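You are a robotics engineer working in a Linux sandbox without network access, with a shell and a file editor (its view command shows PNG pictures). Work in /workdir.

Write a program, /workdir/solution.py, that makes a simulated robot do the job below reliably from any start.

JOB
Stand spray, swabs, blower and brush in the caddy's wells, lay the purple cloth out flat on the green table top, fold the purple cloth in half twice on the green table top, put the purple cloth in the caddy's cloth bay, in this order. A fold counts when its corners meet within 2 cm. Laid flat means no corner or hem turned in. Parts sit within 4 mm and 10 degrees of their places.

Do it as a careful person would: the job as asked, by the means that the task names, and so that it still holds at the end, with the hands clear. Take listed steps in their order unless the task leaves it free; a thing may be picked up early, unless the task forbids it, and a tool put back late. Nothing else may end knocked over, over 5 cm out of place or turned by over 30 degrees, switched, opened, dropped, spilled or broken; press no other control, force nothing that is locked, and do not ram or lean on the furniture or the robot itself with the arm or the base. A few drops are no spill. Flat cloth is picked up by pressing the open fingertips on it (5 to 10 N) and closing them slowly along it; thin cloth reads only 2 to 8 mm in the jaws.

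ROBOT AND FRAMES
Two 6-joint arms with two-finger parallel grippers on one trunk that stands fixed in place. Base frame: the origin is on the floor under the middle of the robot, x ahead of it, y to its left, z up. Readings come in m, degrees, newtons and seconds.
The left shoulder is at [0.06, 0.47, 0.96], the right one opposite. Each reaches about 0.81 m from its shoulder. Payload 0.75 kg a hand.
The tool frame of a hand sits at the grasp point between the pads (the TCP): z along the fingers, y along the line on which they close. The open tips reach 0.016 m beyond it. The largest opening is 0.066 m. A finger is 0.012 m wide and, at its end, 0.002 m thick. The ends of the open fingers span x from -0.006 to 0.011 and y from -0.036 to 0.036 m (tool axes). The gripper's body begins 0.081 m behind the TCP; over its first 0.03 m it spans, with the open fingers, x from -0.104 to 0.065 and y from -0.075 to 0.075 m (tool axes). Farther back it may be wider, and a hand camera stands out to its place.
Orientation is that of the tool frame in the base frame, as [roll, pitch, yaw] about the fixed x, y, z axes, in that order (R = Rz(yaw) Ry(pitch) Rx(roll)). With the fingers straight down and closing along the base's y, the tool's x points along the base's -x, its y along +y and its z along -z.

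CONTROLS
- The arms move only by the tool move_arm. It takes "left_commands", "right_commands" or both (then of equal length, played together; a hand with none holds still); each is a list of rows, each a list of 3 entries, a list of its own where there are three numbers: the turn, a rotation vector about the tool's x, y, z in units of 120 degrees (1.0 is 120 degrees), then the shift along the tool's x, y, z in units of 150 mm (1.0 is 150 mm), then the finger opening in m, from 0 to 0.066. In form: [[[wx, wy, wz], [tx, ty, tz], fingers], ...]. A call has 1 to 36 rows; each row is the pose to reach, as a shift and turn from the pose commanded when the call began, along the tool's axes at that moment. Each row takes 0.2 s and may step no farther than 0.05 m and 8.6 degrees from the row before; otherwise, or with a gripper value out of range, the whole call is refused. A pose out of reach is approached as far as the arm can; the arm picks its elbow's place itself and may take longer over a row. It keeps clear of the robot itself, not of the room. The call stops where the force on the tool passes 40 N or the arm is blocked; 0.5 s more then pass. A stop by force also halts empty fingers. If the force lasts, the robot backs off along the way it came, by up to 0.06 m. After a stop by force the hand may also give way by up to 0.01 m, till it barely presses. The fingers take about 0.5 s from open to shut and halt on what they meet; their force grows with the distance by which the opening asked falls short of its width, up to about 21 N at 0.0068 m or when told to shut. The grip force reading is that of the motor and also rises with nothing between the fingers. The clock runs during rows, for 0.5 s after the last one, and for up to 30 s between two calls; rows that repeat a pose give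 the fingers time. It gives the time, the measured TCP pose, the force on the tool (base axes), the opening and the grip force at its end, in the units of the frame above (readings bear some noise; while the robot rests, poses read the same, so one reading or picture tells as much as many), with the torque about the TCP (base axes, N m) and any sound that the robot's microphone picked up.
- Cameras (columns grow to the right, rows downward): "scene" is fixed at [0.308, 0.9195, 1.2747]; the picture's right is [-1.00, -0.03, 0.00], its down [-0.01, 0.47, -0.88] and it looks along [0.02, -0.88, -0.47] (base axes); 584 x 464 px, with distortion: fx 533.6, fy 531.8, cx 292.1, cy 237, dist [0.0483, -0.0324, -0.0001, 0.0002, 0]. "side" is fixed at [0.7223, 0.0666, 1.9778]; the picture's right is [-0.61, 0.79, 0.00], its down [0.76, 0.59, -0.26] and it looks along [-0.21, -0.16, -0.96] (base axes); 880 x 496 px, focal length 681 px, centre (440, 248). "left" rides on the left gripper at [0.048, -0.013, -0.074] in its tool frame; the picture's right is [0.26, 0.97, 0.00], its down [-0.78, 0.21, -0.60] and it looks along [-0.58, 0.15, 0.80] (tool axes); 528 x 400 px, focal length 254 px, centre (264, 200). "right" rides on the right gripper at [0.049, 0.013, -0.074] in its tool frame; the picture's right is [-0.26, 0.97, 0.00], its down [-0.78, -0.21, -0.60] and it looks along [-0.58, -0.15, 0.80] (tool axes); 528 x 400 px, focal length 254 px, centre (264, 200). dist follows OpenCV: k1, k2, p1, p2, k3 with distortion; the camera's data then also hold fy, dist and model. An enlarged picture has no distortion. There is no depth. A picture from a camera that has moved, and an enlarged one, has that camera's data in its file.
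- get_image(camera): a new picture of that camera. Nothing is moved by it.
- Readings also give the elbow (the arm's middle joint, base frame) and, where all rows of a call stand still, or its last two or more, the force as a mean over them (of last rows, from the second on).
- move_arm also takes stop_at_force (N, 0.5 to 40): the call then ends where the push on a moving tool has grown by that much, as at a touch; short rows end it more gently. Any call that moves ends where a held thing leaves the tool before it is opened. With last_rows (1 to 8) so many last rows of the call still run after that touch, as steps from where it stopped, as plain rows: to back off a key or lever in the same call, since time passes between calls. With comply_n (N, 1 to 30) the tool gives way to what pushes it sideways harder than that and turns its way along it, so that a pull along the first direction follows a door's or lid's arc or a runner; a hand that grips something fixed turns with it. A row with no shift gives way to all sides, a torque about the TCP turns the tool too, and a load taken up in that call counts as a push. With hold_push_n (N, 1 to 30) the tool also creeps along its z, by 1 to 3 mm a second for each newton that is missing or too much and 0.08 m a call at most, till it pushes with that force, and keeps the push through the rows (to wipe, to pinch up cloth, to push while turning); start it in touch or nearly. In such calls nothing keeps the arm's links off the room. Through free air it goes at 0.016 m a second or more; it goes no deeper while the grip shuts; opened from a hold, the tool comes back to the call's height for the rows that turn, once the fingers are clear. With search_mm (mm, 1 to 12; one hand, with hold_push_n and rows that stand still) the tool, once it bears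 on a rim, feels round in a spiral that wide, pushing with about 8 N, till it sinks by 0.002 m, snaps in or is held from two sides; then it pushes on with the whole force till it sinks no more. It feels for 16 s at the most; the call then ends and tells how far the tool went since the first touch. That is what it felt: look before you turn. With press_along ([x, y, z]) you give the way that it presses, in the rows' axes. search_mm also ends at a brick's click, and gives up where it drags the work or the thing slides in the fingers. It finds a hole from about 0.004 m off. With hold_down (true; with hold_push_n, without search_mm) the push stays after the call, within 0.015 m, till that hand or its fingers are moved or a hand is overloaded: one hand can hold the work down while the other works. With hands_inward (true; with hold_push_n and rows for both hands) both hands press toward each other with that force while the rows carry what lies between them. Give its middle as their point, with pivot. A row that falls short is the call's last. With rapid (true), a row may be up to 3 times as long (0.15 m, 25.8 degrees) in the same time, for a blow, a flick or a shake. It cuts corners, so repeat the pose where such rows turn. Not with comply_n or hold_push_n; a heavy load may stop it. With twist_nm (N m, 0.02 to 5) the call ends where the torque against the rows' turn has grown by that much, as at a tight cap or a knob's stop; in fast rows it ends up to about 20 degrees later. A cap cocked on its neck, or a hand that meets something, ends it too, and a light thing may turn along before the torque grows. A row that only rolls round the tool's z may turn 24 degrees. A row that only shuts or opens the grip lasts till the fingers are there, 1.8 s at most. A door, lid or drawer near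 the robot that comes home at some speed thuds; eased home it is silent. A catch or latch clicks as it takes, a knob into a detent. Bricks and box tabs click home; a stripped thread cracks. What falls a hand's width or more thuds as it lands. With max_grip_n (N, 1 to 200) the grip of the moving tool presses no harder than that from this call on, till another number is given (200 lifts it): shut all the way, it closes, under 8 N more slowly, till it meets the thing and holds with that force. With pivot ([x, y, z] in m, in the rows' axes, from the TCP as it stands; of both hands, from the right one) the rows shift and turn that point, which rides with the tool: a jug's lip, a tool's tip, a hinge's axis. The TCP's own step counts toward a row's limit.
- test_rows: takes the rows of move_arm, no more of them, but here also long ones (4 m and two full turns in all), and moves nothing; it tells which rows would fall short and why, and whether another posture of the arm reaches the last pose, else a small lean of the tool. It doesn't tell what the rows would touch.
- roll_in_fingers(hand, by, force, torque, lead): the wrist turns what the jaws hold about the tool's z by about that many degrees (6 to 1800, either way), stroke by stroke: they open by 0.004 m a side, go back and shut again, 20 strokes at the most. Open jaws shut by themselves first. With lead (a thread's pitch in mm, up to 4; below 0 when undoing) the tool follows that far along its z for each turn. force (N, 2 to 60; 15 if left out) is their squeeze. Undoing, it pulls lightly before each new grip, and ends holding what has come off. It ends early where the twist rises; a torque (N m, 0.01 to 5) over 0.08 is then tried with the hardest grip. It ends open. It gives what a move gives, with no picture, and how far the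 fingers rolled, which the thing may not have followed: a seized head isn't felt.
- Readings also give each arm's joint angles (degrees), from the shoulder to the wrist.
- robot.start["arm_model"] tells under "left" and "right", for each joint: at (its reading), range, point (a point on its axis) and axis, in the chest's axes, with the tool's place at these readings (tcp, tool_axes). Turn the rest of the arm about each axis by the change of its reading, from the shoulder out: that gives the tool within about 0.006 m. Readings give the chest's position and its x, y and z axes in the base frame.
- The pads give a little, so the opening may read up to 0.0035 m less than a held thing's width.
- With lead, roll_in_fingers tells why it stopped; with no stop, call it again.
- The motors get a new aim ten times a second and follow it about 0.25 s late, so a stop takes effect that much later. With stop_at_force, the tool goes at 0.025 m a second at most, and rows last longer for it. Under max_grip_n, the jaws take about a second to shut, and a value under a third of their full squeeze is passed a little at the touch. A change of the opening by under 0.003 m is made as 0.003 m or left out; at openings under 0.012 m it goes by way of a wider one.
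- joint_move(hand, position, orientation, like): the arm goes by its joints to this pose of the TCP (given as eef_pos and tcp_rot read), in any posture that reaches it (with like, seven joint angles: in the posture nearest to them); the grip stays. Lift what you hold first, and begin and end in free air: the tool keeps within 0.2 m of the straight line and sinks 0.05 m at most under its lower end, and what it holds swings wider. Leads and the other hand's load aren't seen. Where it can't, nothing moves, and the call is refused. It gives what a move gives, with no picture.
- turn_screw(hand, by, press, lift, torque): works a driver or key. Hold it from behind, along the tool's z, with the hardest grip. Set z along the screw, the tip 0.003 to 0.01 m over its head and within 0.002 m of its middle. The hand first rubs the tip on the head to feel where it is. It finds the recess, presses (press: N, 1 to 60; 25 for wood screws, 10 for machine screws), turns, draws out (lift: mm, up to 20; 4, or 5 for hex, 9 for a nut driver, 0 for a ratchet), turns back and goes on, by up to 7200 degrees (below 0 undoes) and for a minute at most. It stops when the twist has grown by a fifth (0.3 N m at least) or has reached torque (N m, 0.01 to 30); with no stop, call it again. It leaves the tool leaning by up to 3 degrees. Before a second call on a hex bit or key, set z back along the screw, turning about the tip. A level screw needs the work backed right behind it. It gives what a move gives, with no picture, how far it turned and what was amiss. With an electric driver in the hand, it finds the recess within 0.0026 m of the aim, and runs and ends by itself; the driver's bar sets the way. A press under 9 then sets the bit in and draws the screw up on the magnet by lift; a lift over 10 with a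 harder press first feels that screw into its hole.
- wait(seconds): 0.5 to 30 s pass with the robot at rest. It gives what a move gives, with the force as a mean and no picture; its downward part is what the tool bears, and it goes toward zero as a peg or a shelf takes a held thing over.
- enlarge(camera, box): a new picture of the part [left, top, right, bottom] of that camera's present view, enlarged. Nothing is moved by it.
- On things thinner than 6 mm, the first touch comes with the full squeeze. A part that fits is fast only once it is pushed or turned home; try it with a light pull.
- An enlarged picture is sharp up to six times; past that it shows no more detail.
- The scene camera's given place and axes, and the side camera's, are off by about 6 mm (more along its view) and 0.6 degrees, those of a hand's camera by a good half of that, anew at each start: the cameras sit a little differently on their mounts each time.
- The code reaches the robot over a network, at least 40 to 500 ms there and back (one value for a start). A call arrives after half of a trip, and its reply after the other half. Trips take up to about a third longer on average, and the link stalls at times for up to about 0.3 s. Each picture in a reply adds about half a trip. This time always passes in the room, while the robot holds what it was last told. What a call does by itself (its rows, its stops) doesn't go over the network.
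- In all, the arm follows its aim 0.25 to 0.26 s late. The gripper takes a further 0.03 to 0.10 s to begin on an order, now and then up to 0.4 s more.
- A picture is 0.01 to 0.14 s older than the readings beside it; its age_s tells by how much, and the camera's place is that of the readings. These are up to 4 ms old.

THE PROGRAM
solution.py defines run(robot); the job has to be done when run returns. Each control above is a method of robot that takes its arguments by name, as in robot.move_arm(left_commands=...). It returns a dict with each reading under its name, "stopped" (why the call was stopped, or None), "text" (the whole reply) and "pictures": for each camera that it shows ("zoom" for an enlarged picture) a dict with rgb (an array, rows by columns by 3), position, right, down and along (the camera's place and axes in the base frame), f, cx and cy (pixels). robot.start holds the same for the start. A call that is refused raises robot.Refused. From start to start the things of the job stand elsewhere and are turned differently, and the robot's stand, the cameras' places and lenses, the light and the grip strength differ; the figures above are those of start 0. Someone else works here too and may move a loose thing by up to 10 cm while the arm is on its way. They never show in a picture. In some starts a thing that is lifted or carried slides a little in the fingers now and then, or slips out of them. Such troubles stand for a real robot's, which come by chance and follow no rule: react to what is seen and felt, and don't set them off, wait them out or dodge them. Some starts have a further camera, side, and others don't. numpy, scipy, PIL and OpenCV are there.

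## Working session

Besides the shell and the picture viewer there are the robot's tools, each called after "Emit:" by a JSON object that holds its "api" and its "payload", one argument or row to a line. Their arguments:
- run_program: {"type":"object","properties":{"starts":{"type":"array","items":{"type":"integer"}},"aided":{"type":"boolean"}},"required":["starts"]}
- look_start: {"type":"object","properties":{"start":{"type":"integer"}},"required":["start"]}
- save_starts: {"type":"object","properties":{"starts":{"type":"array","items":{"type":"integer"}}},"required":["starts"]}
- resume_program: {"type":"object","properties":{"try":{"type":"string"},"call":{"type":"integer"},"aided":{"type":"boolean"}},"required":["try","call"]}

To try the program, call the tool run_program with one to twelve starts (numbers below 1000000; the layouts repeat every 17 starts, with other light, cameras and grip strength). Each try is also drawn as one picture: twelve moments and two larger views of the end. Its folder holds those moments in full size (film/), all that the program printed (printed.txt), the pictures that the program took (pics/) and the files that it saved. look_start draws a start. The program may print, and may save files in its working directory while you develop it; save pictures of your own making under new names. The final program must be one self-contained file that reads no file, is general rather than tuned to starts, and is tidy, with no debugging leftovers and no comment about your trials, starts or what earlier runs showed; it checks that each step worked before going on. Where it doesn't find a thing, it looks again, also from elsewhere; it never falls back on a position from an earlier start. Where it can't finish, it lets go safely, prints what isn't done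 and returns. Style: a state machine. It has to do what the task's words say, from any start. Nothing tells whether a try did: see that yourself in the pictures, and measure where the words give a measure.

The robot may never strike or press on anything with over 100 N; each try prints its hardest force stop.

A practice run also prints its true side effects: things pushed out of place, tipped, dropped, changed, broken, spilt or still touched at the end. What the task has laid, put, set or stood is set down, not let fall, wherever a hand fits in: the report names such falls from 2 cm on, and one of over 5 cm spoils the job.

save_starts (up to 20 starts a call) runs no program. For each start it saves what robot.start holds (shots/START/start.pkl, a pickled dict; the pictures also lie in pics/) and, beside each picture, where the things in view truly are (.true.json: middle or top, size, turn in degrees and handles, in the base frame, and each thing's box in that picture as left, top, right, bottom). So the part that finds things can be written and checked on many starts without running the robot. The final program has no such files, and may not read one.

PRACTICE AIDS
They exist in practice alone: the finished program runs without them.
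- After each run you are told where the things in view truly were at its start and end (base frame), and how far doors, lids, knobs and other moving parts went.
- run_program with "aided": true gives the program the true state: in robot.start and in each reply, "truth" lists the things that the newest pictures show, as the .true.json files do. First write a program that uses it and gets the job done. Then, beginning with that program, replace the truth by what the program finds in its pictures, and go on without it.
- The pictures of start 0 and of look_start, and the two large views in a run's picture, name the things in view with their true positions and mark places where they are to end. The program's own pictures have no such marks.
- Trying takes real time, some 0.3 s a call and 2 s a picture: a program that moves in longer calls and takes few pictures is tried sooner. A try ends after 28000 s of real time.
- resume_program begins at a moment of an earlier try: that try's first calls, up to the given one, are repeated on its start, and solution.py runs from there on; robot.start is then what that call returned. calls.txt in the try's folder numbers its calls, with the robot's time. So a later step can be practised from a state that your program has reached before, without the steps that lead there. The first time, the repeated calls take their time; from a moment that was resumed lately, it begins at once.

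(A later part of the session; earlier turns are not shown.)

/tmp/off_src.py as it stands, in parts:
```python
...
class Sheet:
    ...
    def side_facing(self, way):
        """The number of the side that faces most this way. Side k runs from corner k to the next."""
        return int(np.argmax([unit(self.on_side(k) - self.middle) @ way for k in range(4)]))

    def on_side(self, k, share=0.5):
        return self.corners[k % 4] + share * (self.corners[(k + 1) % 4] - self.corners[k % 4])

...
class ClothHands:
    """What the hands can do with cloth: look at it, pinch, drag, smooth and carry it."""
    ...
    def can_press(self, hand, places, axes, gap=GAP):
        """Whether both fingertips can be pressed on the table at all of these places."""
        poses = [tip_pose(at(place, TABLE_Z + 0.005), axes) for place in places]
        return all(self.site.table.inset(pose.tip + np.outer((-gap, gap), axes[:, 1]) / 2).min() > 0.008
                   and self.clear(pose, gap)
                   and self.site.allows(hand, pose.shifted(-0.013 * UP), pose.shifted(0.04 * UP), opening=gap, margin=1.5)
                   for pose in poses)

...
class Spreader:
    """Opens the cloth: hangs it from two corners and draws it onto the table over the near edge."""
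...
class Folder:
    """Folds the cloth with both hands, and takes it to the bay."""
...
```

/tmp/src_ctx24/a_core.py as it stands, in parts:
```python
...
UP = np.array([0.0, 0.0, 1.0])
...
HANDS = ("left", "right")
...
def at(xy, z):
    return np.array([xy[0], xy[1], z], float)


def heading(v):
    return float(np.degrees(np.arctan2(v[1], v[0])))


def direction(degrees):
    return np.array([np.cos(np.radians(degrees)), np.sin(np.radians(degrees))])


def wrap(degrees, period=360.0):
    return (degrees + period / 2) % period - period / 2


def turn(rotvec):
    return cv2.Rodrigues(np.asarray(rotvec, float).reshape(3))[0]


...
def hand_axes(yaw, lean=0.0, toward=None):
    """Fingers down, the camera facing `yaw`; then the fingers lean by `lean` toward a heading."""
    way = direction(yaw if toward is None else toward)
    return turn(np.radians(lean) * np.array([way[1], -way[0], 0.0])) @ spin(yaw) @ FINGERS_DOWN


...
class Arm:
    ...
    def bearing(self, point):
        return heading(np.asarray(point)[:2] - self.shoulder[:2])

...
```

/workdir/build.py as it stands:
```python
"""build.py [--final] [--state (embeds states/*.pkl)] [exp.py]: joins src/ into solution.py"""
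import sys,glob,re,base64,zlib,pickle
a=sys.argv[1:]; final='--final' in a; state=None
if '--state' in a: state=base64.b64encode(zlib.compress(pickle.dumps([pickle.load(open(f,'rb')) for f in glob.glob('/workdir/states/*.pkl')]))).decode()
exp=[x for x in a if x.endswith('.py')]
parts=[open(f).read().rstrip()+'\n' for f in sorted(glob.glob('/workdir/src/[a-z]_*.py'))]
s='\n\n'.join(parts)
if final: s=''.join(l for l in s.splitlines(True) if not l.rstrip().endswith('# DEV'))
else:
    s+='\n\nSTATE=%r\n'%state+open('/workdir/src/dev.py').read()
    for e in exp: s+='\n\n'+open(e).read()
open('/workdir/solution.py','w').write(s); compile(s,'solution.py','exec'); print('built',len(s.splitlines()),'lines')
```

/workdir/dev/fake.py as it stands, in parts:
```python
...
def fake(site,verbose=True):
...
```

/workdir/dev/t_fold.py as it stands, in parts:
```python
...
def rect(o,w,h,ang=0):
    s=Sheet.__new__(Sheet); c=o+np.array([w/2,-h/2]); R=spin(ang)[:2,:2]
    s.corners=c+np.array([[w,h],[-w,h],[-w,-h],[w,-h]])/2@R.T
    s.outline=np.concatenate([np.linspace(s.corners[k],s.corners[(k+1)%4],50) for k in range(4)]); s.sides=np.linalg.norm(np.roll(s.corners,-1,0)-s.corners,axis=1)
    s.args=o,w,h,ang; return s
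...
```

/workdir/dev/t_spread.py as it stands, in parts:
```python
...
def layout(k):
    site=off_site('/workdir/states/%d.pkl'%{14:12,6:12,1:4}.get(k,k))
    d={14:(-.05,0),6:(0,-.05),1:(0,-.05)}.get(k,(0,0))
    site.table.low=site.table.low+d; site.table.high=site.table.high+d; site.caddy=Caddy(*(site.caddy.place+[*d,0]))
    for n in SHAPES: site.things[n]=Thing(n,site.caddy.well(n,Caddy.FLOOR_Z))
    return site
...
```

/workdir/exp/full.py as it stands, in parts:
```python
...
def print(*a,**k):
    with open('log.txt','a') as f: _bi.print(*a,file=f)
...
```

```bash
cd /workdir; cat src/f_cloth.py
```

```text
# ------------------------------------------------------------------ handling the cloth

class ClothHands:
    """What the hands can do with cloth: look at it, pinch, drag, smooth and carry it."""

    GAP = 0.04          # the opening with which cloth is pinched
    PUSH = 8            # how hard the fingertips press on it
    WEDGED = 0.0055     # shut fingers that stay wider than this have met cloth that stands crosswise
    SLOPES = {1: -0.015, 2: 0.047, 4: 0.077}    # by layers: the least slope between the fingertips that pinch a ridge
    LEANS = (0, 10, -10, 20, -20, 30, -30, 37, -35, 43)
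    WAYS = np.array([unit(at(direction(a), z)) for a in range(0, 360, 15) for z in (-0.7, 0.0, 0.7)])

    def __init__(self, site):
        self.site, self.rig, self.arms = site, site.rig, site.arms
        self.seen = None        # the cloth's footprint at the last scan
        self.middle = None      # where it should be now

    # ---- looking

    def overhead(self, hand, target, aside, height):
        """A pose from which the hand's camera looks down on the target between the open fingers."""
        arm = self.arms[hand]
        line = arm.mount.R @ unit([0, 0.2, 1])
        for h, ahead in itertools.product(np.arange(height, 0.2, -0.04), (0, 0.04, 0.08)):
            eye = at(target + aside * h + (ahead, 0), TABLE_Z + h)
            for yaw in (150, 120, 90, -90, -120, -150, 0):
                R = hand_axes(arm.bearing(eye) + yaw)
                R = swing(R @ line, at(target, TABLE_Z) - eye) @ R
                pose = Pose(eye - R @ arm.mount.p, R)
                if self.site.allows(hand, pose):
                    return pose
        return None

    def locate(self, hand):
        """A rough footprint from one picture: from over the cloth's last place, else from anywhere."""
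        table = self.site.table
        centre = (table.low + table.high) / 2
        places = [centre + (0, dy) for dy in (-0.14, -0.32, 0.05, 0.25)]
        for place in places if self.middle is None else [self.middle] + places:
            for _ in range(3):
                pose = self.overhead(hand, place, np.array([-0.35, 0.0]), 0.5)
                if pose is None:
                    break
                self.site.travel(hand, pose, opening=OPEN)
                rough = Footprint([self.site.look(hand)], place, 0.42, cell=0.003)
                if not rough.found:
                    break
                if norm(rough.middle - place) < 0.07:
                    return rough
                place = rough.middle
        raise Trouble("the cloth is not to be seen")

    def look_down(self, hand, target, aside, rim):
        """An enlarged picture of a rim of points from over a target, as a list that is empty if there is none."""
        pose = self.overhead(hand, target, aside, np.clip(2.2 * np.linalg.norm(rim - target, axis=1).max(), 0.36, 0.5))
        if pose is None:
            return []
        self.site.travel(hand, pose)
        return [self.site.look(hand, np.c_[rim, np.full(len(rim), CLOTH_Z)])]

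    def scan(self, flat=False, hand="right", z=CLOTH_Z):
        """The cloth's footprint, from three sides; and from more if a part of it stayed hidden."""
        self.site.use(hand)
        cloth = self.locate(hand)
        rim = cloth.rim(0.025)
        views = [self.site.look(hand, np.c_[rim, np.full(len(rim), CLOTH_Z)])]
        for side in (300, 60):
            views += self.look_down(hand, cloth.middle, 0.27 * direction(side) - (0.06, 0), rim)
        for more in (0.03, 0.05, None):
            area = cloth.middle, np.linalg.norm(rim - cloth.middle, axis=1).max() + 0.02
            cloth = Footprint(views, *area, z=z)
            if not cloth.found:
                raise Trouble("the cloth is not to be seen")
            if len(cloth.unseen) < 6 or more is None:
                break
            rim = cloth.rim(more)
            views += self.look_down(hand, (cloth.middle + 2 * cloth.unseen[len(cloth.unseen) // 2]) / 3, np.array([-0.2, 0]), rim)
        if flat or cloth.area > 0.6 * CLOTH_SIDE ** 2:
            cloth = Footprint(cloth.registered_views(), *area, z=z)
        DEV.scanned(self.site, cloth, views)  # DEV
        self.seen, self.middle = cloth, cloth.middle
        return cloth

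    def make_sure(self, hand):
        """Checks that as much of the cloth's outline as the hand's camera shows is still where it was."""
        view = self.site.look(hand)
        rims = [np.c_[rim, np.full(len(rim), self.seen.z)] for rim in map(self.seen.rim, (-0.012, 0.014))]
        shown = np.min([view.sample(~view.hidden, rim[None]) for rim in rims], 0) > 0.99
        inner, outer = (view.sample(purpleness(view), rim[None]) > 0.5 for rim in rims)
        bare = view.sample(is_green(view.rgb), rims[0][None]) > 0.5
        wrong = (shown & (bare & ~inner | outer)).sum()
        DEV.show("      sure", hand, wrong, shown.sum())  # DEV
        if wrong > 4 + 0.3 * shown.sum():
            raise Trouble("the cloth has been moved")

    # ---- poses

    def clear(self, pose, opening):
        """Whether the hand keeps off the caddy and the things, and its body off the table."""
        skin = hand_skin(opening)
        points, body = pose.point(skin), skin[:, 2] < -0.05
        solids = [self.site.caddy, *self.site.things.values()]
        return (points[body, 2].min() > TABLE_Z + 0.012 and all(solid.gap(points[body]) > 0.008 for solid in solids)
                and all(solid.gap(points) > 0.003 for solid in solids))

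    def apart(self, *poses):
        """Whether the two hands, in these poses, keep off each other and off each other's forearm."""
        skins = [pose.point(hand_skin(self.GAP)) for pose in poses]
        if ((skins[1] @ self.WAYS.T).min(0) - (skins[0] @ self.WAYS.T).max(0)).max() < 0.012:
            return False
        for arm, pose, skin in zip(self.arms.values(), poses, skins[::-1]):
            q = arm.solve(pose)
            joints = arm.chain(arm.q if q is None else q)[1]
            if np.linalg.norm(np.linspace(joints[2], joints[4], 12)[:, None] - skin, axis=2).min() < 0.06:
                return False
        return True

    def can_press(self, hand, places, axes, gap=GAP):
        """Whether both fingertips can be pressed on the table at all of these places."""
        poses = [tip_pose(at(place, TABLE_Z + 0.005), axes) for place in places]
        return all(self.site.table.inset(pose.tip + np.outer((-gap, gap), axes[:, 1]) / 2).min() > 0.008
                   and self.clear(pose, gap)
                   and self.site.allows(hand, pose.shifted(-0.013 * UP), pose.shifted(0.04 * UP), opening=gap, margin=1.5)
                   for pose in poses)

    def levels(self, hand, places, yaw, gap=GAP):
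        """The axes of this yaw with which the hand can press on the places, the steepest first."""
        return (R for R in (hand_axes(yaw, lean) for lean in self.LEANS) if self.can_press(hand, places, R, gap))

    def level_like(self, hand, places, axes, gap=GAP):
        """The axes nearest to the given ones with which the hand can press on the places, or None."""
        yaw = lean_and_yaw(axes)[1]
        options = [hand_axes(yaw + by, lean) for by in (-24, -12, 0, 12, 24) for lean in self.LEANS]
        options.sort(key=lambda R: norm(R[:, 2] - axes[:, 2]) ** 2 + 3 * norm(R[:, 1] - axes[:, 1]) ** 2)
        return next((R for R in options if self.can_press(hand, places, R, gap)), None)

    def aloft(self, hand, tip, axes):
        """The pose with the shut fingers at a point, leaning from these axes and raised no more than is needed."""
        arm = self.arms[hand]
        way = at(direction(arm.bearing(tip) - 90), 0)
        leaning = [turn(np.radians(lean) * way) @ axes for lean in sorted(range(-32, 81, 4), key=abs)]
        leaning = [R for R in leaning if R[2, 2] < -0.15]
        poses = (tip_pose(tip + by * UP, R) for by in np.arange(0, 0.06, 0.006) for R in leaning)
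        pose = next((pose for pose in poses if arm.spans(pose) and self.clear(pose, 0.0)
                     and self.site.allows(hand, pose, opening=0.0, margin=1.5)), None)
        return pose or arm.drawn_in(tip_pose(tip + max(TABLE_Z + 0.12 - tip[2], 0) * UP, leaning[-1]))

    def both_aloft(self, tips, axes):
        way = at(direction(heading(tips[1] - tips[0]) - 90), 0)
        for tilt in np.radians(np.arange(0, 41, 5)):
            poses = [self.aloft(hand, tip, turn(side * tilt * way) @ R)
                     for hand, tip, R, side in zip(HANDS, tips, axes, (1, -1))]
            if self.apart(*poses):
                break
        return poses

    def pinches(self, hand, corner, yaws):
        """Ways to pinch a corner, given yaws with their costs, the best first: (cost, pose on the table)."""
        for cost, yaw in sorted(yaws):
            x, y = direction(yaw), direction(yaw + 90)
            place = corner.tip + sum(hem * (0.005 + (self.GAP / 2 + 0.002) * abs(y @ hem) + 0.007 * abs(x @ hem))
                                     for hem in corner.hems)
            for R in itertools.islice(self.levels(hand, [place], yaw), 4):
                yield cost + (1 - R[2, 2] ** 2) * 2, tip_pose(at(place, TABLE_Z), R)

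    # ---- one hand

    def giving(self, hand):
        """The way in which the arm gives when the table pushes its fingers up. Pressed against it, they do not slide."""
        reach = self.arms[hand].pose.tip - self.arms[hand].shoulder
        return unit(UP + at(unit(reach[:2]), 0) * min(1.25 * -reach[2] / norm(reach[:2]), 0.6))

    def bear(self, hand, rows, push):
        along = -self.giving(hand) @ self.arms[hand].aim.R
        return self.rig.send({hand: rows}, hold_push_n=push, press_along=along.tolist())

    def pressing(self, hand, rows, push):
        """Plays rows of (level shift and turn, opening) while the fingertips press on the table."""
        start = self.arms[hand].aim
        for _ in range(4):
            start = Pose(at(start.p, self.arms[hand].aim.p[2]), start.R)
            stopped = self.bear(hand, [(tip_pose(start.tip + at(move, 0), spin(sum(move[2:])) @ start.R), opening)
                                       for move, opening in rows], push)
            if not stopped:
                return
            # Cloth that shifts under the fingertips can end the call as a lost load would.
            row = re.search(r"row (\d+).*left the tool", stopped)
            if row is None:
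                break
            rows = rows[min(int(row[1]), len(rows)) - 1:]
        raise Trouble(f"the {hand} hand was stopped on the cloth ({stopped})")

    def approach(self, hand, pose, opening):
        """Brings the hand over a pose on the table."""
        if norm(self.rig.aimed(hand).tip - pose.tip - 0.05 * UP) > 0.003 or self.arms[hand].opening != opening:
            self.site.travel(hand, pose.shifted(0.05 * UP), opening=opening, height=TABLE_Z + 0.1)

    def touch(self, hand, pose, opening, push, within=0.004):
        """Comes down on a pose on the table, anew if it would miss it along the jaws, and presses."""
        arm = self.arms[hand]
        self.approach(hand, pose, opening)
        low = pose.shifted((0.003 + 0.008 * norm(pose.R[:2, 2])) * UP + 0.004 * self.giving(hand))
        arm.aim = arm.read
        self.site.move(hand, low, step=0.02)
        for _ in range(3):
            miss = low.tip - arm.pose.tip
            if abs(miss @ pose.R[:, 1]) < within and norm(miss) < max(within, 0.005):
                break
            aimed = self.rig.aimed(hand)
            again = tip_pose(aimed.tip + miss, low.R @ arm.pose.R.T @ aimed.R)
            self.site.move(hand, arm.drawn_in(again.shifted(0.035 * UP)), again, step=0.02)
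        self.pressing(hand, [((0, 0), opening)] * 6, push)

    def even_out(self, hands, least):
        """Rocks tilted, pressing hands toward level until their higher fingertips bear too, or the slope is the least."""
        arms = {hand: self.arms[hand] for hand in hands}
        sides = {hand: np.sign(arm.pose.R[2, 1]) for hand, arm in arms.items()}
        axes = {hand: sides[hand] * unit(np.cross(UP, arm.pose.R[:, 1])) for hand, arm in arms.items()}
        torques = {hand: [] for hand in hands}
        for by in [0.012] + [0.005] * 20:
            self.rig.send({hand: [(tip_pose(arm.aim.tip, turn(by * axes[hand]) @ arm.aim.R), arm.opening)]
                           for hand, arm in arms.items()})
            for hand, arm in list(arms.items()):
                torques[hand].append(-arm.torque @ axes[hand])
                slope, bears = sides[hand] * arm.pose.R[2, 1], torques[hand][-1] > np.median(torques[hand]) + 3.3 * arm.opening
                if slope < least + 0.028 * bears:
                    DEV.show("      level", hand, "%.4f" % arm.pose.R[2, 1], np.round(torques[hand], 2))  # DEV
                    del arms[hand]
            if not arms:
                break

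    def rise(self, by, *hands):
        ways = {}
        for hand in hands:
            arm = self.arms[hand]
            relieved = self.rig.aimed(hand).shifted((0.02 if arm.pressed else 0.0) * self.giving(hand))
            ways[hand] = [arm.drawn_in(relieved), arm.drawn_in(relieved.shifted(by * UP))]
        self.rig.follow(ways, 0.025)
        for arm in map(self.arms.get, hands):
            arm.aim = arm.read

    def ease(self, hands, steps):
        """Raises pressing hands by these steps, or until their fingertips are just clear of the cloth."""
        starts = {hand: self.arms[hand].pose.tip for hand in hands}
        for by in steps:
            low = [hand for hand in hands if self.arms[hand].pose.tip[2] < starts[hand][2] + 0.0015]
            if not low:
                break
            self.rig.follow({hand: [self.rig.aimed(hand).shifted(by * self.giving(hand))] for hand in low})

    def holds(self, hand):
        return self.arms[hand].opening == 0 and self.arms[hand].width > 0.0012

    def pinch(self, hand, pose, inward):
        """Pinches up the cloth at a pose on the table; if that fails, a little farther in."""
        for deeper in (0.0, 0.004, 0.012):
            self.touch(hand, pose.shifted(at(deeper * inward, 0)), self.GAP, self.PUSH)
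            self.pressing(hand, [((0, 0), opening) for opening in np.linspace(self.GAP, 0, 4)[1:]], self.PUSH)
            self.rise(0.02, hand)
            DEV.show("   pinch", hand, pose.tip[:2].round(3), "yaw %.0f lean %.0f" % (lean_and_yaw(pose.R)[1], np.degrees(norm(lean_and_yaw(pose.R)[0]))), self.arms[hand].width)  # DEV
            if self.holds(hand):
                return
        raise Trouble(f"the {hand} hand got no hold of the cloth")

    def unpinch(self, hand, outward):
        """Lets go while pressing, which spreads the pleat again. Only the outer jaw moves."""
        jaw = self.arms[hand].pose.R[:2, 1]
        away = jaw * np.sign(jaw @ outward) / 2 + 0.1 * outward
        self.pressing(hand, [((0, 0), 0.0)] * 6, 6)
        self.pressing(hand, [(away * w, w) for w in np.r_[np.linspace(0.014, self.GAP + 0.006, 4), self.GAP + 0.006]], 6)

    def release(self, *hands):
        """Opens shut fingers just a little, so that they push no cloth aside, and raises them."""
        shut = [hand for hand in hands if self.arms[hand].opening < 0.02]
        if shut:
            self.rig.set_fingers(dict.fromkeys(shut, 0.02), rows=2)
        self.rise(0.08, *hands)

    def pressable(self, places, yaws, gap, turning=0):
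        """A hand that can press on these places, turning on the way to the last, and its axes; or None."""
        for hand in HANDS[::-1]:
            for yaw in sorted(yaws, key=lambda yaw: abs(wrap(yaw + turning / 2 - self.arms[hand].bearing(places[0])))):
                for R in self.levels(hand, places[:1], yaw, gap):
                    if self.can_press(hand, places[-1:], spin(turning) @ R, gap):
                        return hand, R
        return None

    def slide(self, hand, by, turning=0):
        """Slides and turns the cloth on which the hand presses, and lifts the hand."""
        arm = self.arms[hand]
        goal = arm.pose.tip[:2] + by
        for angle in turning, 0:
            rest = goal - arm.pose.tip[:2]
            count = min(int(max(norm(rest) / 0.012, abs(angle) / 4)) + 1, 36)
            if norm(rest) > 0.004 or angle:
                self.pressing(hand, [(np.r_[rest, angle] * (i + 1) / count, arm.opening) for i in range(count)], 3)
        self.rise(0.04, hand)

    def drag(self, start, by, turning=0):
        """Presses on a spot of the cloth and slides it over the table, as far as one hand gets."""
        for share in (1, 0.7, 0.4):
            found = self.pressable([start, start + share * by], range(0, 360, 30), self.GAP, share * turning)
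            if found:
                self.site.use(found[0])
                self.touch(found[0], tip_pose(at(start, TABLE_Z), found[1]), self.GAP, 3, within=0.01)
                self.slide(found[0], share * by, share * turning)
                self.middle = self.middle + share * by
                return
        raise Trouble("no hand gets to that part of the cloth")

    def smooth(self, place, outward):
        """One fingertip pins the cloth at a place while the other sweeps outward just over it. Returns whether it could."""
        for way in heading(outward) + np.array([0, 20, -20, 40, -40]):
            out = direction(way)
            found = self.pressable([place + OPEN / 2 * out], (way + 90, way - 90), OPEN)
            if found and self.can_press(found[0], [place], found[1], 0.0):
                hand, R = found[0], turn(np.radians(3) * np.cross(at(out, 0), UP)) @ found[1]
                self.site.use(hand)
                self.touch(hand, tip_pose(at(place, TABLE_Z), R), 0.0, 4)
                self.pressing(hand, [(out * w / 2, w) for w in np.r_[np.linspace(0, OPEN, 9)[1:], OPEN]], 4)
                self.rise(0.04, hand)
                return True
        return False

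    # ---- both hands

    def together(self, pairs, step=0.03, **options):
        """Takes both hands, with the cloth, through pairs of poses."""
        stopped = self.rig.follow({hand: [pair[i] for pair in pairs] for i, hand in enumerate(HANDS)}, step, **options)
        if stopped or not all(map(self.holds, HANDS)):
            raise Trouble(f"the cloth was not carried to the end ({stopped or 'it slipped out'})")

    def make_way(self):
        """Takes the right hand to where it waits for the left one to take hold."""
        tip = at((self.site.table.low[0] + 0.13, self.site.caddy.pose.p[1] - 0.55), TABLE_Z + 0.25)
        self.site.travel("right", self.aloft("right", tip, hand_axes(0)))

    def part(self):
        """Takes the hands a little way from each other, and up."""
        away = at(unit((self.arms["left"].pose.tip - self.arms["right"].pose.tip)[:2]), 0)
        self.rig.follow({hand: [self.arms[hand].drawn_in(self.rig.aimed(hand).shifted(by * away + 0.02 * UP))]
                         for hand, by in zip(HANDS, (0.02, -0.07))}, 0.02)

    def gather(self, hands, width):
        """Narrows pressing hands to a width, and presses anew whenever that is cut short."""
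        for _ in range(4):
            rows = round((max(self.arms[hand].opening for hand in hands) - width) / 0.005)
            if rows < 1 or not self.rig.set_fingers(dict.fromkeys(hands, width), rows):
                return
            DEV.show("        cut short at", [a.width for a in self.arms.values()], [a.force for a in self.arms.values()])  # DEV
            for hand in hands:
                self.pressing(hand, [((0, 0), max(self.arms[hand].width, width))] * 6, self.PUSH)

    def shut(self, hands):
        for width, rows in ((0.007, 3), (0.003, 1), (0.0, 1)):
            self.rig.set_fingers(dict.fromkeys(hands, width), rows)
        DEV.moved(self, "shut"); DEV.snap("ridge")  # DEV

    def raise_ridge(self, poses, gap, layers):
        """Presses hands on their poses, gathers the cloth, eases off and shuts them."""
        for hand, pose in poses.items():
            self.touch(hand, pose, gap, self.PUSH, within=0.0015)
        self.even_out(poses, self.SLOPES[layers])
        DEV.show("   ridge", *[(((self.arms[h].pose.tip - p.tip) * 1e3).round(1), "yaw %.0f lean %.0f slope %.3f" % (lean_and_yaw(p.R)[1], np.degrees(norm(lean_and_yaw(p.R)[0])), self.arms[h].pose.R[2, 1]), self.arms[h].force) for h, p in poses.items()]); DEV.moved(self, None)  # DEV
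        self.gather(poses, 0.015)
        DEV.moved(self, "gathered")  # DEV
        # Of two open hems, the lower would slip out under fingertips that are clear of the table.
        self.ease(poses, [0.008] if layers == 2 else [0.012] + [0.004] * 8)
        DEV.show("        eased", *[(((self.arms[h].pose.tip - p.tip) * 1e3).round(1), self.arms[h].force) for h, p in poses.items()])  # DEV
        self.shut(poses)

    def badly_held(self, layers):
        """The hands that have lost a layer, or in which the cloth has wedged crosswise instead of folding.

        Of folded cloth the left hand has the end at which the layers are joined, and any hold will do there.
        """
        if layers > 1:
            return [] if 0.00185 < self.arms["right"].width < self.WEDGED else ["right"]
        return [hand for hand in HANDS if self.arms[hand].width > self.WEDGED]

    def pinch_ridge(self, poses, gap, layers):
        """Both hands pinch at once, which raises a straight ridge between them."""
        self.make_way()
        self.approach("left", poses[0], gap)
        self.make_sure("left")
        poses = dict(zip(HANDS, poses))
        self.raise_ridge(poses, gap, layers)
        bad = self.badly_held(layers)
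        if len(bad) == 1 and self.arms[bad[0]].width > self.WEDGED:     # lifted by the other hand, the ridge sharpens
            DEV.show("   !! wedged 1", bad)  # DEV
            other = HANDS[bad[0] == "left"]
            self.rig.set_fingers({bad[0]: 0.017}, rows=2)
            self.rig.go(other, self.rig.aimed(other).shifted(0.012 * UP), step=0.006)
            self.shut(bad)
            bad = self.badly_held(layers)
        if bad:     # another bite makes it fold elsewhere: a wider one in the middle, a shorter one at an edge
            DEV.show("   !! wedged 2", bad)  # DEV
            self.release(*bad)
            shift, wider = (0.007, 0.014) if layers == 1 else (-0.005, 0.0)
            jaws = {hand: poses[hand].R[:, 1] * np.sign(poses[hand].R[2, 1]) for hand in bad}
            self.raise_ridge({hand: poses[hand].shifted(at(shift * jaws[hand], 0)) for hand in bad}, gap + wider, layers)
        self.rise(0.02, *HANDS)
        if self.badly_held(layers) or not all(map(self.holds, HANDS)):
            raise Trouble("a hand got no proper hold of the cloth")

    def span(self):
        return norm(self.arms["left"].pose.tip - self.arms["right"].pose.tip)

    def stretch(self):
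        """Draws the right hand away from the left until the cloth between them is taut. Returns their distance."""
        arm = self.arms["right"]
        for _ in range(7):
            was, away = self.span(), unit(arm.pose.tip - self.arms["left"].pose.tip)
            self.rig.send({"right": [(arm.aim, 0.0)] * 14}, hold_push_n=2, press_along=(away @ arm.aim.R).tolist())
            if self.span() < was + 0.02:
                break
        DEV.show("   stretch %.3f %.3f" % (was, self.span()))  # DEV
        for arm in self.arms.values():
            arm.aim = arm.read
        return self.span()
```

```bash
cd /workdir; cat /tmp/t_g.py; sed -n 150,251p src/e_clothsight.py; cat /tmp/sq4.py; grep -n "def hand_axes" -A12 src/a_core.py; grep -n "def steeper" -A10 src/*.py; grep -n "def lean_and_yaw" -A10 src/a_core.py
```

```text
import sys; sys.path.insert(0,'/workdir/dev'); a=sys.argv[1:]; sys.argv[1:]=[]
from t_fold import *
for k in map(int,a):
    site=layout(k); fake(site,False); H=ClothHands(site); S=Spreader(H); F=Folder(S)
    top=min(S.lane,F.LANE)+.02; x0=max(S.edge+.038,.345)-.016
    print('layout',k,list(site.things),'top %.3f x0 %.3f'%(top,x0))
    d=lambda P:'   --------   ' if not P else ' '.join('%4.0f/%3.0f'%(lean_and_yaw(p.R)[1],np.degrees(np.arcsin(p.R[1,2]))) for p in P)
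    for dy in (-.012,0,.008):
      for ang in (-4,0,4):
        print('  dy',dy,'ang',ang,'strip',*[d(F.edge_grips(rect(np.array([x0+dx,top+dy]),.31,.155,ang)))+' |' for dx in (-.008,.004)],'square',*[d(F.edge_grips(rect(np.array([x0+dx,top+dy]),.158,.155,ang)))+' |' for dx in (.03,.045,.06)])
            tip = p + a * np.linalg.solve(np.c_[a, -b], q - p)[0]
            blunt = max(np.linalg.norm(line - tip, axis=1).min() - 0.002, 0)
            faults = [(angle - 90) / 12, blunt / 0.002, crooked / 0.0012,
                      self.raised(tip, a, b) / 0.004, self.uneven(tip, a, b) / 0.08]
            corners.append(Corner(tip, unit(a + b), np.exp(-0.5 * norm(faults) ** 2)))
        return sorted(corners, key=lambda c: -c.quality)

    def raised(self, tip, a, b):
        """How much the views disagree about a corner's two edges: they agree only at the table's level."""
        worst = 0.0
        for along, other in ((a, b), (b, a)):
            out = -unit(other - along * (other @ along))
            strip = tip + np.arange(0.002, 0.02, 0.002)[:, None, None] * along + np.arange(-0.003, 0.015, 0.001)[:, None] * out
            widths = [self.read(layer, strip).sum(1).mean() * 0.001
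                      for layer, seen in zip(self.layers, self.seen) if self.read(seen, strip).min() > 0.5]
            if widths:
                worst = max(worst, np.ptp(widths))
        return worst

    def uneven(self, tip, a, b):
        """How much the shade varies within a corner; a single flat layer is evenly lit."""
        u, v = np.meshgrid(*[np.arange(0.004, 0.024, 0.001)] * 2)
        patch = tip + u[..., None] * a + v[..., None] * b
        shades = [self.read(cv2.GaussianBlur(picture[..., 1], (0, 0), 1.0), patch)
                  for picture, seen in zip(self.pictures, self.seen) if self.read(seen, patch).min() > 0.5]
        return float(np.median([s.std() / (s.mean() + 5) for s in shades])) if shades else 0.1


class Sheet:
    """The four-sided shape of cloth that lies open or folded. Its corners run counter-clockwise."""

    ROUND = 0.008       # how much a corner may lack without being turned in
    # after one fold and after two: the range of the shorter sides, of the longer ones, and what a corner may lack
    FOLDED = {1: ((0.14, 0.163), (0.27, 0.324), 0.011), 2: ((0.12, 0.164), (0.12, 0.164), 0.009)}

    def __init__(self, cloth):
        angle = cv2.minAreaRect(np.float32(cloth.outline))[2]
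        lines = [self.hem(cloth, angle + 90 * k) for k in range(4)]
        self.corners = np.array([np.linalg.solve([a[0], b[0]], [a[1], b[1]]) for a, b in zip(lines[-1:] + lines, lines)])
        self.sides = np.linalg.norm(np.roll(self.corners, -1, 0) - self.corners, axis=1)
        self.area, self.fill = cloth.area, cloth.area / cv2.contourArea(np.float32(self.corners))
        self.outline = cloth.outline
        # how much is missing at each corner
        self.lacks = np.array([((cloth.outline - tip) @ unit(self.middle - tip)).min() for tip in self.corners])
        self.raised = np.array([np.sort(cloth.blur.take(cloth.index(tip) + np.arange(-25, 26), mode="wrap"))[-18] for tip in self.corners])  # DEV

    @staticmethod
    def hem(cloth, facing):
        """The straight side that faces about this way: its outward normal, and its offset along that."""
        points = cloth.outline[cloth.normals @ direction(facing) > 0.8]
        if len(points) < 20:
            return direction(facing), (cloth.outline @ direction(facing)).max()
        normals = direction(facing + np.arange(-12, 12.1, 0.5)).T
        offsets = normals @ points.T
        marks = offsets.max(1)[:, None] - np.arange(0, 0.03, 0.001)
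        beyond = offsets[:, None] - marks[..., None]
        support = np.exp(-0.5 * (beyond / 0.002) ** 2).sum(2) - (beyond > 0.005).sum(2)
        i, j = np.unravel_index(support.argmax(), support.shape)
        return normals[i], marks[i, j] + np.mean(beyond[i, j][abs(beyond[i, j]) < 0.004])

    @property
    def middle(self):
        return self.corners.mean(0)

    @property
    def open(self):
        """Whether it is spread to about its full size, though corners may be turned in."""
        return self.sides.min() > 0.9 * CLOTH_SIDE and self.fill > 0.92 and self.lacks.max() < 0.055

    def flat(self, slack):
        return (self.sides.min() > 0.95 * CLOTH_SIDE - slack and self.area ** 0.5 > CLOTH_SIDE - 0.004 - slack / 2
                and self.lacks.max() < self.ROUND + slack)

    def folded(self, times, slack):
        """Whether it has the size of the cloth folded in half so often; layers that don't meet make it larger."""
        *ranges, lack = self.FOLDED[times]
        pairs = sorted((self.sides[::2], self.sides[1::2]), key=sum)
        return (self.fill > 0.9 and self.lacks.max() < lack + slack
                and all(low - slack < pair.min() and pair.max() < high + slack for pair, (low, high) in zip(pairs, ranges)))

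    def side_facing(self, way):
        """The number of the side that faces most this way. Side k runs from corner k to the next."""
        return int(np.argmax([unit(self.on_side(k) - self.middle) @ way for k in range(4)]))

    def on_side(self, k, share=0.5):
        return self.corners[k % 4] + share * (self.corners[(k + 1) % 4] - self.corners[k % 4])

    def moved_onto(self, cloth, by, edge):
        """The same shape after a slide of about `by`, fitted to as much of it as lies beyond the table's edge."""
        def placed(x, points):
            return self.middle + by + x[:2] + (points - self.middle) @ spin(x[2] * 200)[:2, :2].T

        keep = np.nonzero(self.outline[:, 0] + by[0] > edge + 0.03)[0][::4]
        depth = (ndimage.distance_transform_edt(cloth.mask) - ndimage.distance_transform_edt(~cloth.mask)) * cloth.cell
        x = np.zeros(3)
        for scale in (0.01, 0.002):
            x = least_squares(lambda x: cloth.read(depth, placed(x, self.outline[keep])), x, loss="cauchy",
                              f_scale=scale, diff_step=None, jac="3-point", x_scale=0.01).x
        other = copy.copy(self)
        other.corners, other.outline = placed(x, self.corners), placed(x, self.outline)
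        other.misfit = np.percentile(abs(cloth.read(depth, other.outline[keep])), 85)
        return other
import glob,re,ast,numpy as np,itertools,os,sys
for f in sorted(glob.glob('/workdir/runs/%s*/'%sys.argv[1])):
    L=open(f+'log.txt').read().splitlines(); st=''; o=[]; ev=''
    for i,l in enumerate(L):
        m=re.match(r'(fold_once|fold_again|stow|fetch)\b.* t ([\d.]+)',l)
        if m: st=m[1]; t=m[2]; ev=''
        if st and re.search('wedged|trouble|widths|!!',l): ev+=' '+l.strip().replace('widths ','').replace('0.00','')[:50]
        m=re.search(r'(\w+) d(\d+) area ([\d.]+).*open \S+ (\[\[.*\]\])',l)
        if m and st:
            C=np.array(ast.literal_eval(m[4])); D=np.linalg.norm(C[:,None]-C,axis=2)
            sh=re.search(r'sheet (\[.*?\]) fill (\S+) lacks (\[.*?\])',L[i+1]) if i+1<len(L) else None
            sh=' '.join(sh.groups()).replace(',','') if sh else ''
            if st=='fold_once': r=str(sorted(D[np.triu_indices(4,1)].astype(int).tolist())[:2])
            else: r='max %d adj %d %s'%(D.max(),max(D[k,k-1] for k in range(4)),str((C-np.r_[np.median(C[:,:2],0).round(),0]).astype(int).tolist()).replace(',',''))
            if st!='fetch': print(f.split('start')[-1][:-1],st[-5:],'t',t.split('.')[0],'d'+m[2],r,sh,ev)
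            st=''
78:def hand_axes(yaw, lean=0.0, toward=None):
79-    """Fingers down, the camera facing `yaw`; then the fingers lean by `lean` toward a heading."""
80-    way = direction(yaw if toward is None else toward)
81-    return turn(np.radians(lean) * np.array([way[1], -way[0], 0.0])) @ spin(yaw) @ FINGERS_DOWN
82-
83-
84-def lean_and_yaw(axes):
85-    """Splits a hand's orientation into its lean (a level rotation vector) and its yaw."""
86-    lean = unit(np.cross(-UP, axes[:, 2])) * np.arccos(np.clip(-axes[2, 2], -1, 1))
87-    return lean, heading((turn(-lean) @ axes @ FINGERS_DOWN)[:, 0])
88-
89-
90-def steeper(axes, most):
src/a_core.py:90:def steeper(axes, most):
src/a_core.py-91-    """The axes, leaning by no more than so many degrees."""
src/a_core.py-92-    lean, yaw = lean_and_yaw(axes)
src/a_core.py-93-    return turn(unit(lean) * min(norm(lean), np.radians(most))) @ hand_axes(yaw)
src/a_core.py-94-
src/a_core.py-95-
src/a_core.py-96-class Pose:
src/a_core.py-97-    def __init__(self, p, R):
src/a_core.py-98-        self.p, self.R = np.array(p, float), np.array(R, float)
src/a_core.py-99-
src/a_core.py-100-    def __matmul__(self, other):
84:def lean_and_yaw(axes):
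85-    """Splits a hand's orientation into its lean (a level rotation vector) and its yaw."""
86-    lean = unit(np.cross(-UP, axes[:, 2])) * np.arccos(np.clip(-axes[2, 2], -1, 1))
87-    return lean, heading((turn(-lean) @ axes @ FINGERS_DOWN)[:, 0])
88-
89-
90-def steeper(axes, most):
91-    """The axes, leaning by no more than so many degrees."""
92-    lean, yaw = lean_and_yaw(axes)
93-    return turn(unit(lean) * min(norm(lean), np.radians(most))) @ hand_axes(yaw)
94-
```

```bash
cd /workdir; python build.py exp/full.py; time python /tmp/t_g.py 3 0 1 8 12
```

```text
built 3115 lines
layout 3 ['spray', 'swabs', 'blower', 'brush'] top -0.025 x0 0.329
  dy -0.012 ang -4 strip  -95/-30  -94/ 10 |  -95/-30  -94/ 10 | square  -96/-30  -93/ 10 |  -96/-30  -93/ 10 |  -96/-30  -93/ 20 |
  dy -0.012 ang 0 strip  -91/-30  -90/ 10 |  -91/-30  -90/ 10 | square  -92/-30  -89/ 10 |  -92/-30  -89/ 20 |  -92/-30  -89/ 20 |
  dy -0.012 ang 4 strip  -87/-30  -86/ 10 |  -87/-30  -86/ 10 | square  -88/-29  -85/ 20 |  -87/-20   96/ 43 |  -87/-20   96/ 43 |
  dy 0 ang -4 strip  -95/-30  -94/ 10 |  -95/-30  -94/ 10 | square  -96/-30  -93/ 10 |   84/-30   87/ 20 |  -96/-30  -93/ 20 |
  dy 0 ang 0 strip  -91/-30  -90/ 10 |  -91/-30  -90/ 10 | square  -92/-30  -89/ 10 |  -92/-30  -89/ 20 |  -92/-30  -89/ 20 |
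  dy 0 ang 4 strip  -87/-30  -86/ 10 |  -87/-30  -86/ 10 | square  -88/-29  -85/ 20 |  -88/-29  -85/ 20 |  -87/-20   96/ 43 |
  dy 0.008 ang -4 strip  -95/-30  -94/ 10 |  -95/-30  -94/ 10 | square  -96/-30  -93/ 10 |  -96/-30  -93/ 20 |  -96/-30  -93/ 20 |
  dy 0.008 ang 0 strip  -91/-30  -90/ 10 |  -91/-30  -90/ 10 | square  -92/-30  -89/ 10 |  -92/-30  -89/ 20 |  -92/-30  -89/ 20 |
  dy 0.008 ang 4 strip  -87/-30  -86/ 10 |  -87/-30  -86/ 10 | square  -88/-29  -85/ 20 |  -88/-29  -85/ 20 |  -87/-20   96/ 43 |
layout 0 ['spray', 'swabs', 'blower', 'brush'] top -0.025 x0 0.357
  dy -0.012 ang -4 strip    --------    |   86/-10  -94/ 10 | square  -96/-30  -93/ 20 |  -96/-30  -93/ 20 |  -96/-30  -93/ 20 |
  dy -0.012 ang 0 strip  -91/-30  -90/ 10 |  -91/-30  -90/ 10 | square  -92/-30  -89/ 20 |  -92/-30  -89/ 20 |  -91/-20   92/ 43 |
  dy -0.012 ang 4 strip    --------    |  -87/-30  -86/ 10 | square  -87/-20   96/ 43 |  -87/-20   96/ 43 |  -87/-20   96/ 43 |
  dy 0 ang -4 strip    --------    |   86/-10  -94/ 10 | square  -96/-30  -93/ 20 |  -96/-30  -93/ 20 |  -96/-30  -93/ 20 |
  dy 0 ang 0 strip  -91/-30  -90/ 10 |  -91/-30  -90/ 10 | square  -92/-30  -89/ 20 |  -92/-30  -89/ 20 |  -92/-30  -89/ 20 |
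  dy 0 ang 4 strip    --------    |  -87/-30  -86/ 10 | square  -87/-20   96/ 43 |  -87/-20   96/ 43 |  -87/-20   96/ 43 |
  dy 0.008 ang -4 strip    --------    |   86/-10  -94/ 10 | square  -96/-30  -93/ 20 |  -96/-30  -93/ 20 |  -96/-30  -93/ 20 |
  dy 0.008 ang 0 strip  -91/-30  -90/ 10 |  -91/-30  -90/ 10 | square  -92/-30  -89/ 20 |  -92/-30  -89/ 20 |  -92/-30  -89/ 20 |
  dy 0.008 ang 4 strip    --------    |  -87/-30  -86/ 10 | square  -87/-20   96/ 43 |  -87/-20   96/ 43 |  -87/-20   96/ 43 |
layout 1 ['spray', 'swabs', 'blower', 'brush'] top -0.049 x0 0.329
  dy -0.012 ang -4 strip  -95/-30  -94/ 10 |  -95/-30  -94/ 10 | square  -96/-30  -93/ 10 |  -96/-30  -93/ 10 |  -96/-30  -93/ 10 |
  dy -0.012 ang 0 strip  -91/-30  -90/ 10 |  -91/-30  -90/ 10 | square  -92/-30  -89/ 10 |  -92/-30  -89/ 10 |  -92/-30  -89/ 20 |
  dy -0.012 ang 4 strip  -87/-30  -86/ 10 |  -87/-30  -86/ 10 | square  -88/-29  -85/ 10 |  -88/-29  -85/ 20 |  -87/-20  -84/ 35 |
  dy 0 ang -4 strip  -95/-30  -94/ 10 |  -95/-30  -94/ 10 | square  -96/-30  -93/ 10 |  -96/-30  -93/ 10 |  -96/-30  -93/ 20 |
  dy 0 ang 0 strip  -91/-30  -90/ 10 |  -91/-30  -90/ 10 | square  -92/-30  -89/ 10 |  -92/-30  -89/ 20 |  -92/-30  -89/ 20 |
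  dy 0 ang 4 strip  -87/-30  -86/ 10 |  -87/-30  -86/ 10 | square  -88/-29  -85/ 20 |  -88/-29  -85/ 20 |  -88/-29   96/ 37 |
  dy 0.008 ang -4 strip  -95/-30  -94/ 10 |  -95/-30  -94/ 10 | square  -96/-30  -93/ 10 |   84/-30   87/ 20 |  -96/-30  -93/ 20 |
  dy 0.008 ang 0 strip  -91/-30  -90/ 10 |  -91/-30  -90/ 10 | square  -92/-30  -89/ 10 |  -92/-30  -89/ 20 |  -92/-30  -89/ 20 |
  dy 0.008 ang 4 strip  -87/-30  -86/ 10 |  -87/-30  -86/ 10 | square  -88/-29  -85/ 20 |  -88/-29  -85/ 20 |  -88/-29  -85/ 20 |
layout 8 ['spray', 'swabs', 'blower', 'brush'] top -0.052 x0 0.349
  dy -0.012 ang -4 strip    --------    |  -95/-30  -94/ 10 | square  -96/-30  -93/ 10 |  -96/-30  -93/ 10 |  -96/-30  -93/ 20 |
  dy -0.012 ang 0 strip  -91/-30  -90/ 10 |  -91/-30  -90/ 10 | square  -92/-30  -89/ 10 |  -92/-30  -89/ 20 |  -92/-30  -89/ 20 |
  dy -0.012 ang 4 strip    --------    |  -87/-30  -86/ 10 | square  -87/-20   96/ 43 |  -87/-20   96/ 43 |  -88/-29   96/ 37 |
  dy 0 ang -4 strip    --------    |  -95/-30  -94/ 10 | square  -96/-30  -93/ 10 |   84/-30   87/ 20 |  -96/-30  -93/ 20 |
  dy 0 ang 0 strip  -91/-30  -90/ 10 |  -91/-30  -90/ 10 | square  -92/-30  -89/ 10 |  -92/-30  -89/ 20 |  -92/-30  -89/ 20 |
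  dy 0 ang 4 strip    --------    |  -87/-30  -86/ 10 | square  -87/-20   96/ 43 |  -87/-20   96/ 43 |  -87/-20   96/ 43 |
  dy 0.008 ang -4 strip    --------    |  -95/-30  -94/ 10 | square  -96/-30  -93/ 10 |  -96/-30  -93/ 20 |  -96/-30  -93/ 20 |
  dy 0.008 ang 0 strip  -91/-30  -90/ 10 |  -91/-30  -90/ 10 | square  -92/-30  -89/ 10 |  -92/-30  -89/ 20 |  -92/-30  -89/ 20 |
  dy 0.008 ang 4 strip    --------    |  -87/-30  -86/ 10 | square  -88/-29  -85/ 20 |  -87/-20   96/ 43 |  -87/-20   96/ 43 |
layout 12 ['spray', 'swabs', 'blower', 'brush'] top -0.025 x0 0.329
  dy -0.012 ang -4 strip  -95/-30  -94/ 10 |  -95/-30  -94/ 10 | square  -96/-30  -93/ 10 |  -96/-30  -93/ 10 |  -96/-30  -93/ 20 |
  dy -0.012 ang 0 strip  -91/-30  -90/ 10 |  -91/-30  -90/ 10 | square  -92/-30  -89/ 10 |  -92/-30  -89/ 10 |  -92/-30  -89/ 20 |
  dy -0.012 ang 4 strip  -87/-30  -86/ 10 |  -87/-30  -86/ 10 | square  -88/-29  -85/ 10 |  -88/-29  -85/ 20 |  -87/-20   96/ 43 |
  dy 0 ang -4 strip  -95/-30  -94/ 10 |  -95/-30  -94/ 10 | square  -96/-30  -93/ 10 |   84/-30   87/ 20 |  -96/-30  -93/ 20 |
  dy 0 ang 0 strip  -91/-30  -90/ 10 |  -91/-30  -90/ 10 | square  -92/-30  -89/ 10 |  -92/-30  -89/ 20 |  -92/-30  -89/ 20 |
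  dy 0 ang 4 strip  -87/-30  -86/ 10 |  -87/-30  -86/ 10 | square  -88/-29  -85/ 20 |  -88/-29  -85/ 20 |  -88/-29  -85/ 20 |
  dy 0.008 ang -4 strip  -95/-30  -94/ 10 |  -95/-30  -94/ 10 | square  -96/-30  -93/ 10 |   84/-30   87/ 20 |  -96/-30  -93/ 20 |
  dy 0.008 ang 0 strip  -91/-30  -90/ 10 |  -91/-30  -90/ 10 | square  -92/-30  -89/ 10 |  -92/-30  -89/ 20 |  -92/-30  -89/ 20 |
  dy 0.008 ang 4 strip  -87/-30  -86/ 10 |  -87/-30  -86/ 10 | square  -88/-29  -85/ 20 |  -88/-29  -85/ 20 |  -88/-29  -85/ 20 |
real	0m17.717s
user	0m17.828s
sys	0m0.060s
```

```bash
cd /workdir; cat > /tmp/t_g2.py <<'E'
import sys; sys.path.insert(0,'/workdir/dev'); a=sys.argv[1:]; sys.argv[1:]=[]
from t_fold import *
site=layout(3); fake(site,False); H=ClothHands(site); S=Spreader(H); F=Folder(S)
top=min(S.lane,F.LANE)+.02; x0=max(S.edge+.038,.345)-.016
for dx in (.03,.045,.06):
  for ang in (-4,0,4):
    sheet=rect(np.array([x0+dx,top]),.158,.155,ang)
    side = sheet.side_facing(direction(180)); share=.018/sheet.sides[side]
    A,B=sheet.on_side(side,share),sheet.on_side(side,1-share); inward=direction(heading(B-A)+90)
    for hand,point in zip(HANDS,(A,B)):
        place=point+(.039-.025)*inward
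        for t in (.107,):
            tilt=turn(t*np.cross(at(inward,0),UP))
            for yaw in heading(inward)+np.array([90,-90]):
                wrist=wrap(yaw-site.arms[hand].bearing(place))
                ok=[l for l in sorted(H.LEANS) if H.can_press(hand,[place],tilt@hand_axes(yaw,l),.05)]
                print(dx,ang,hand,place.round(3),'yaw %.0f wrist %.0f'%(yaw,wrist),ok)
E
python /tmp/t_g2.py; grep -n "def allows" -A22 src/c_survey.py; grep -n "def bearing" -A6 src/a_core.py;  grep -n "def solve" -A32 src/a_core.py
```

```text
0.03 -4 left [ 0.377 -0.039] yaw 86 wrist 144 [-30, -20, -10, 0]
0.03 -4 left [ 0.377 -0.039] yaw -94 wrist -36 [0, 10, 20, 30]
0.03 -4 right [ 0.369 -0.157] yaw 86 wrist 41 [-35, -30, -20, -10, 0, 10]
0.03 -4 right [ 0.369 -0.157] yaw -94 wrist -139 [-10, 0, 10, 20, 30, 37, 43]
0.03 0 left [ 0.373 -0.043] yaw 90 wrist 149 [-30, -20, -10, 0]
0.03 0 left [ 0.373 -0.043] yaw -90 wrist -31 [0, 10, 20, 30]
0.03 0 right [ 0.373 -0.162] yaw 90 wrist 45 [-35, -30, -20, -10, 0, 10, 20]
0.03 0 right [ 0.373 -0.162] yaw -90 wrist -135 [-10, 0, 10, 20, 30, 37, 43]
0.03 4 left [ 0.369 -0.048] yaw 94 wrist 153 [-30, -20, -10, 0]
0.03 4 left [ 0.369 -0.048] yaw -86 wrist -27 [10, 20, 30]
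0.03 4 right [ 0.377 -0.166] yaw 94 wrist 50 [-35, -30, -20, -10, 0, 10, 20]
0.03 4 right [ 0.377 -0.166] yaw -86 wrist -130 [-20, -10, 0, 10, 20, 30, 37, 43]
0.045 -4 left [ 0.392 -0.039] yaw 86 wrist 143 [-30, -20, -10, 0]
0.045 -4 left [ 0.392 -0.039] yaw -94 wrist -37 [10, 20, 30]
0.045 -4 right [ 0.384 -0.157] yaw 86 wrist 42 [-35, -30, -20, -10, 0, 10, 20]
0.045 -4 right [ 0.384 -0.157] yaw -94 wrist -138 [-10, 0, 10, 20, 30, 37, 43]
0.045 0 left [ 0.388 -0.043] yaw 90 wrist 147 [-30, -20, -10]
0.045 0 left [ 0.388 -0.043] yaw -90 wrist -33 [10, 20, 30]
0.045 0 right [ 0.388 -0.162] yaw 90 wrist 47 [-35, -30, -20, -10, 0, 10, 20]
0.045 0 right [ 0.388 -0.162] yaw -90 wrist -133 [-20, -10, 0, 10, 20, 30, 37, 43]
0.045 4 left [ 0.384 -0.048] yaw 94 wrist 152 [-30, -20, -10]
0.045 4 left [ 0.384 -0.048] yaw -86 wrist -28 [10, 20, 30]
0.045 4 right [ 0.392 -0.166] yaw 94 wrist 52 [-35, -30, -20, -10, 0, 10, 20]
0.045 4 right [ 0.392 -0.166] yaw -86 wrist -128 [-20, -10, 0, 10, 20, 30, 37, 43]
0.06 -4 left [ 0.407 -0.039] yaw 86 wrist 142 [-30, -20, -10]
0.06 -4 left [ 0.407 -0.039] yaw -94 wrist -38 [10, 20, 30]
0.06 -4 right [ 0.399 -0.157] yaw 86 wrist 43 [-35, -30, -20, -10, 0, 10, 20]
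0.06 -4 right [ 0.399 -0.157] yaw -94 wrist -137 [-20, -10, 0, 10, 20, 30, 37, 43]
0.06 0 left [ 0.403 -0.043] yaw 90 wrist 146 [-30, -20, -10]
0.06 0 left [ 0.403 -0.043] yaw -90 wrist -34 [10, 20, 30]
0.06 0 right [ 0.403 -0.162] yaw 90 wrist 48 [-35, -30, -20, -10, 0, 10, 20]
0.06 0 right [ 0.403 -0.162] yaw -90 wrist -132 [-20, -10, 0, 10, 20, 30, 37, 43]
0.06 4 left [ 0.399 -0.048] yaw 94 wrist 151 [-30, -20, -10]
0.06 4 left [ 0.399 -0.048] yaw -86 wrist -29 [10, 20, 30]
0.06 4 right [ 0.407 -0.166] yaw 94 wrist 53 [-35, -30, -20, -10, 0, 10, 20, 43]
0.06 4 right [ 0.407 -0.166] yaw -86 wrist -127 [-20, -10, 0, 10, 20, 30, 37, 43]
79:    def allows(self, hand, *poses, opening=OPEN, margin=3.0):
80-        return all(self.clear_of_walls(pose) and self.clear_of_stand(pose, opening) and self.reaches(hand, pose, margin)
81-                   for pose in poses)
82-
83-    def room(self, points, but=None):
84-        """How far the points keep from the caddy and from the things."""
85-        local = self.caddy.pose.local(points)
86-        tray = np.linalg.norm(np.maximum(abs(local) - [*Caddy.HALF, Caddy.INSERT_Z], 0), axis=1).min()
87-        return min([tray] + [thing.gap(points) for name, thing in self.things.items() if name != but])
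88-
89-    def move(self, hand, *poses, **options):
90-        stopped = self.rig.go(hand, *poses, **options)
91-        if stopped:
92-            raise Trouble(f"the {hand} hand was stopped on its way ({stopped})")
93-        arm = self.arms[hand]
94-        if norm(arm.read.p - arm.aim.p) > 0.035:
95-            arm.aim = arm.read
96-            raise Trouble(f"the {hand} hand did not get where it was sent")
97-
98-    def unwind(self, hand):
99-        """Raises a hand whose wrist has flipped over, and turns the wrist back."""
100-        arm = self.arms[hand]
101-        if abs(arm.q[3]) > np.radians(100) or arm.q[4] < 0:
280:    def bearing(self, point):
281-        return heading(np.asarray(point)[:2] - self.shoulder[:2])
282-
283-    def solve(self, pose, seed=None):
284-        """The joint readings at which the tool truly has this pose, or None."""
285-        if seed is None:
286-            q = self.rest.copy()
283:    def solve(self, pose, seed=None):
284-        """The joint readings at which the tool truly has this pose, or None."""
285-        if seed is None:
286-            q = self.rest.copy()
287-            q[0] += np.radians(wrap(self.bearing(pose.p) - self.bearing(self.tool.p))) * self.axes[0, 2]
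288-            yaw = wrap(lean_and_yaw(pose.R)[1] - self.bearing(pose.p))
289-            q[5] = np.radians(yaw) * np.sign(self.axes[5, 2])
290-        else:
291-            q = seed + self.joint_errors(seed, self.errors)
292-        for _ in range(40):
293-            axes, points, tool = self.chain(q)
294-            miss = np.r_[pose.p - tool.p, 0.2 * rotvec_of(pose.R @ tool.R.T)]
295-            if norm(miss) < 2e-5:
296-                return q - self.joint_errors(q, self.errors)
297-            jacobian = np.c_[np.cross(axes, tool.p - points), 0.2 * axes].T
298-            step = np.linalg.solve(jacobian.T @ jacobian + 2e-5 * np.eye(6), jacobian.T @ miss)
299-            q = q + step * min(1.0, 0.4 / norm(step))
300-        return None
301-
302-    def spans(self, pose):
303-        return norm(pose.point([0, 0, -self.HAND]) - self.shoulder) <= self.LENGTH
304-
305-    def posture(self, pose, margin):
306-        """The joint readings for a pose if they keep so many degrees from their stops, else None."""
307-        q = self.solve(pose) if self.spans(pose) else None
308-        if q is None or self.flips(q):
309-            return None
310-        slack = np.radians(margin)
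311-        return q if np.all((q > self.limits[:, 0] + slack) & (q < self.limits[:, 1] - slack)) else None
312-
313-    @staticmethod
314-    def flips(q):
315-        """Whether the wrist is so straight, or its forearm so rolled, that it may flip over."""
```

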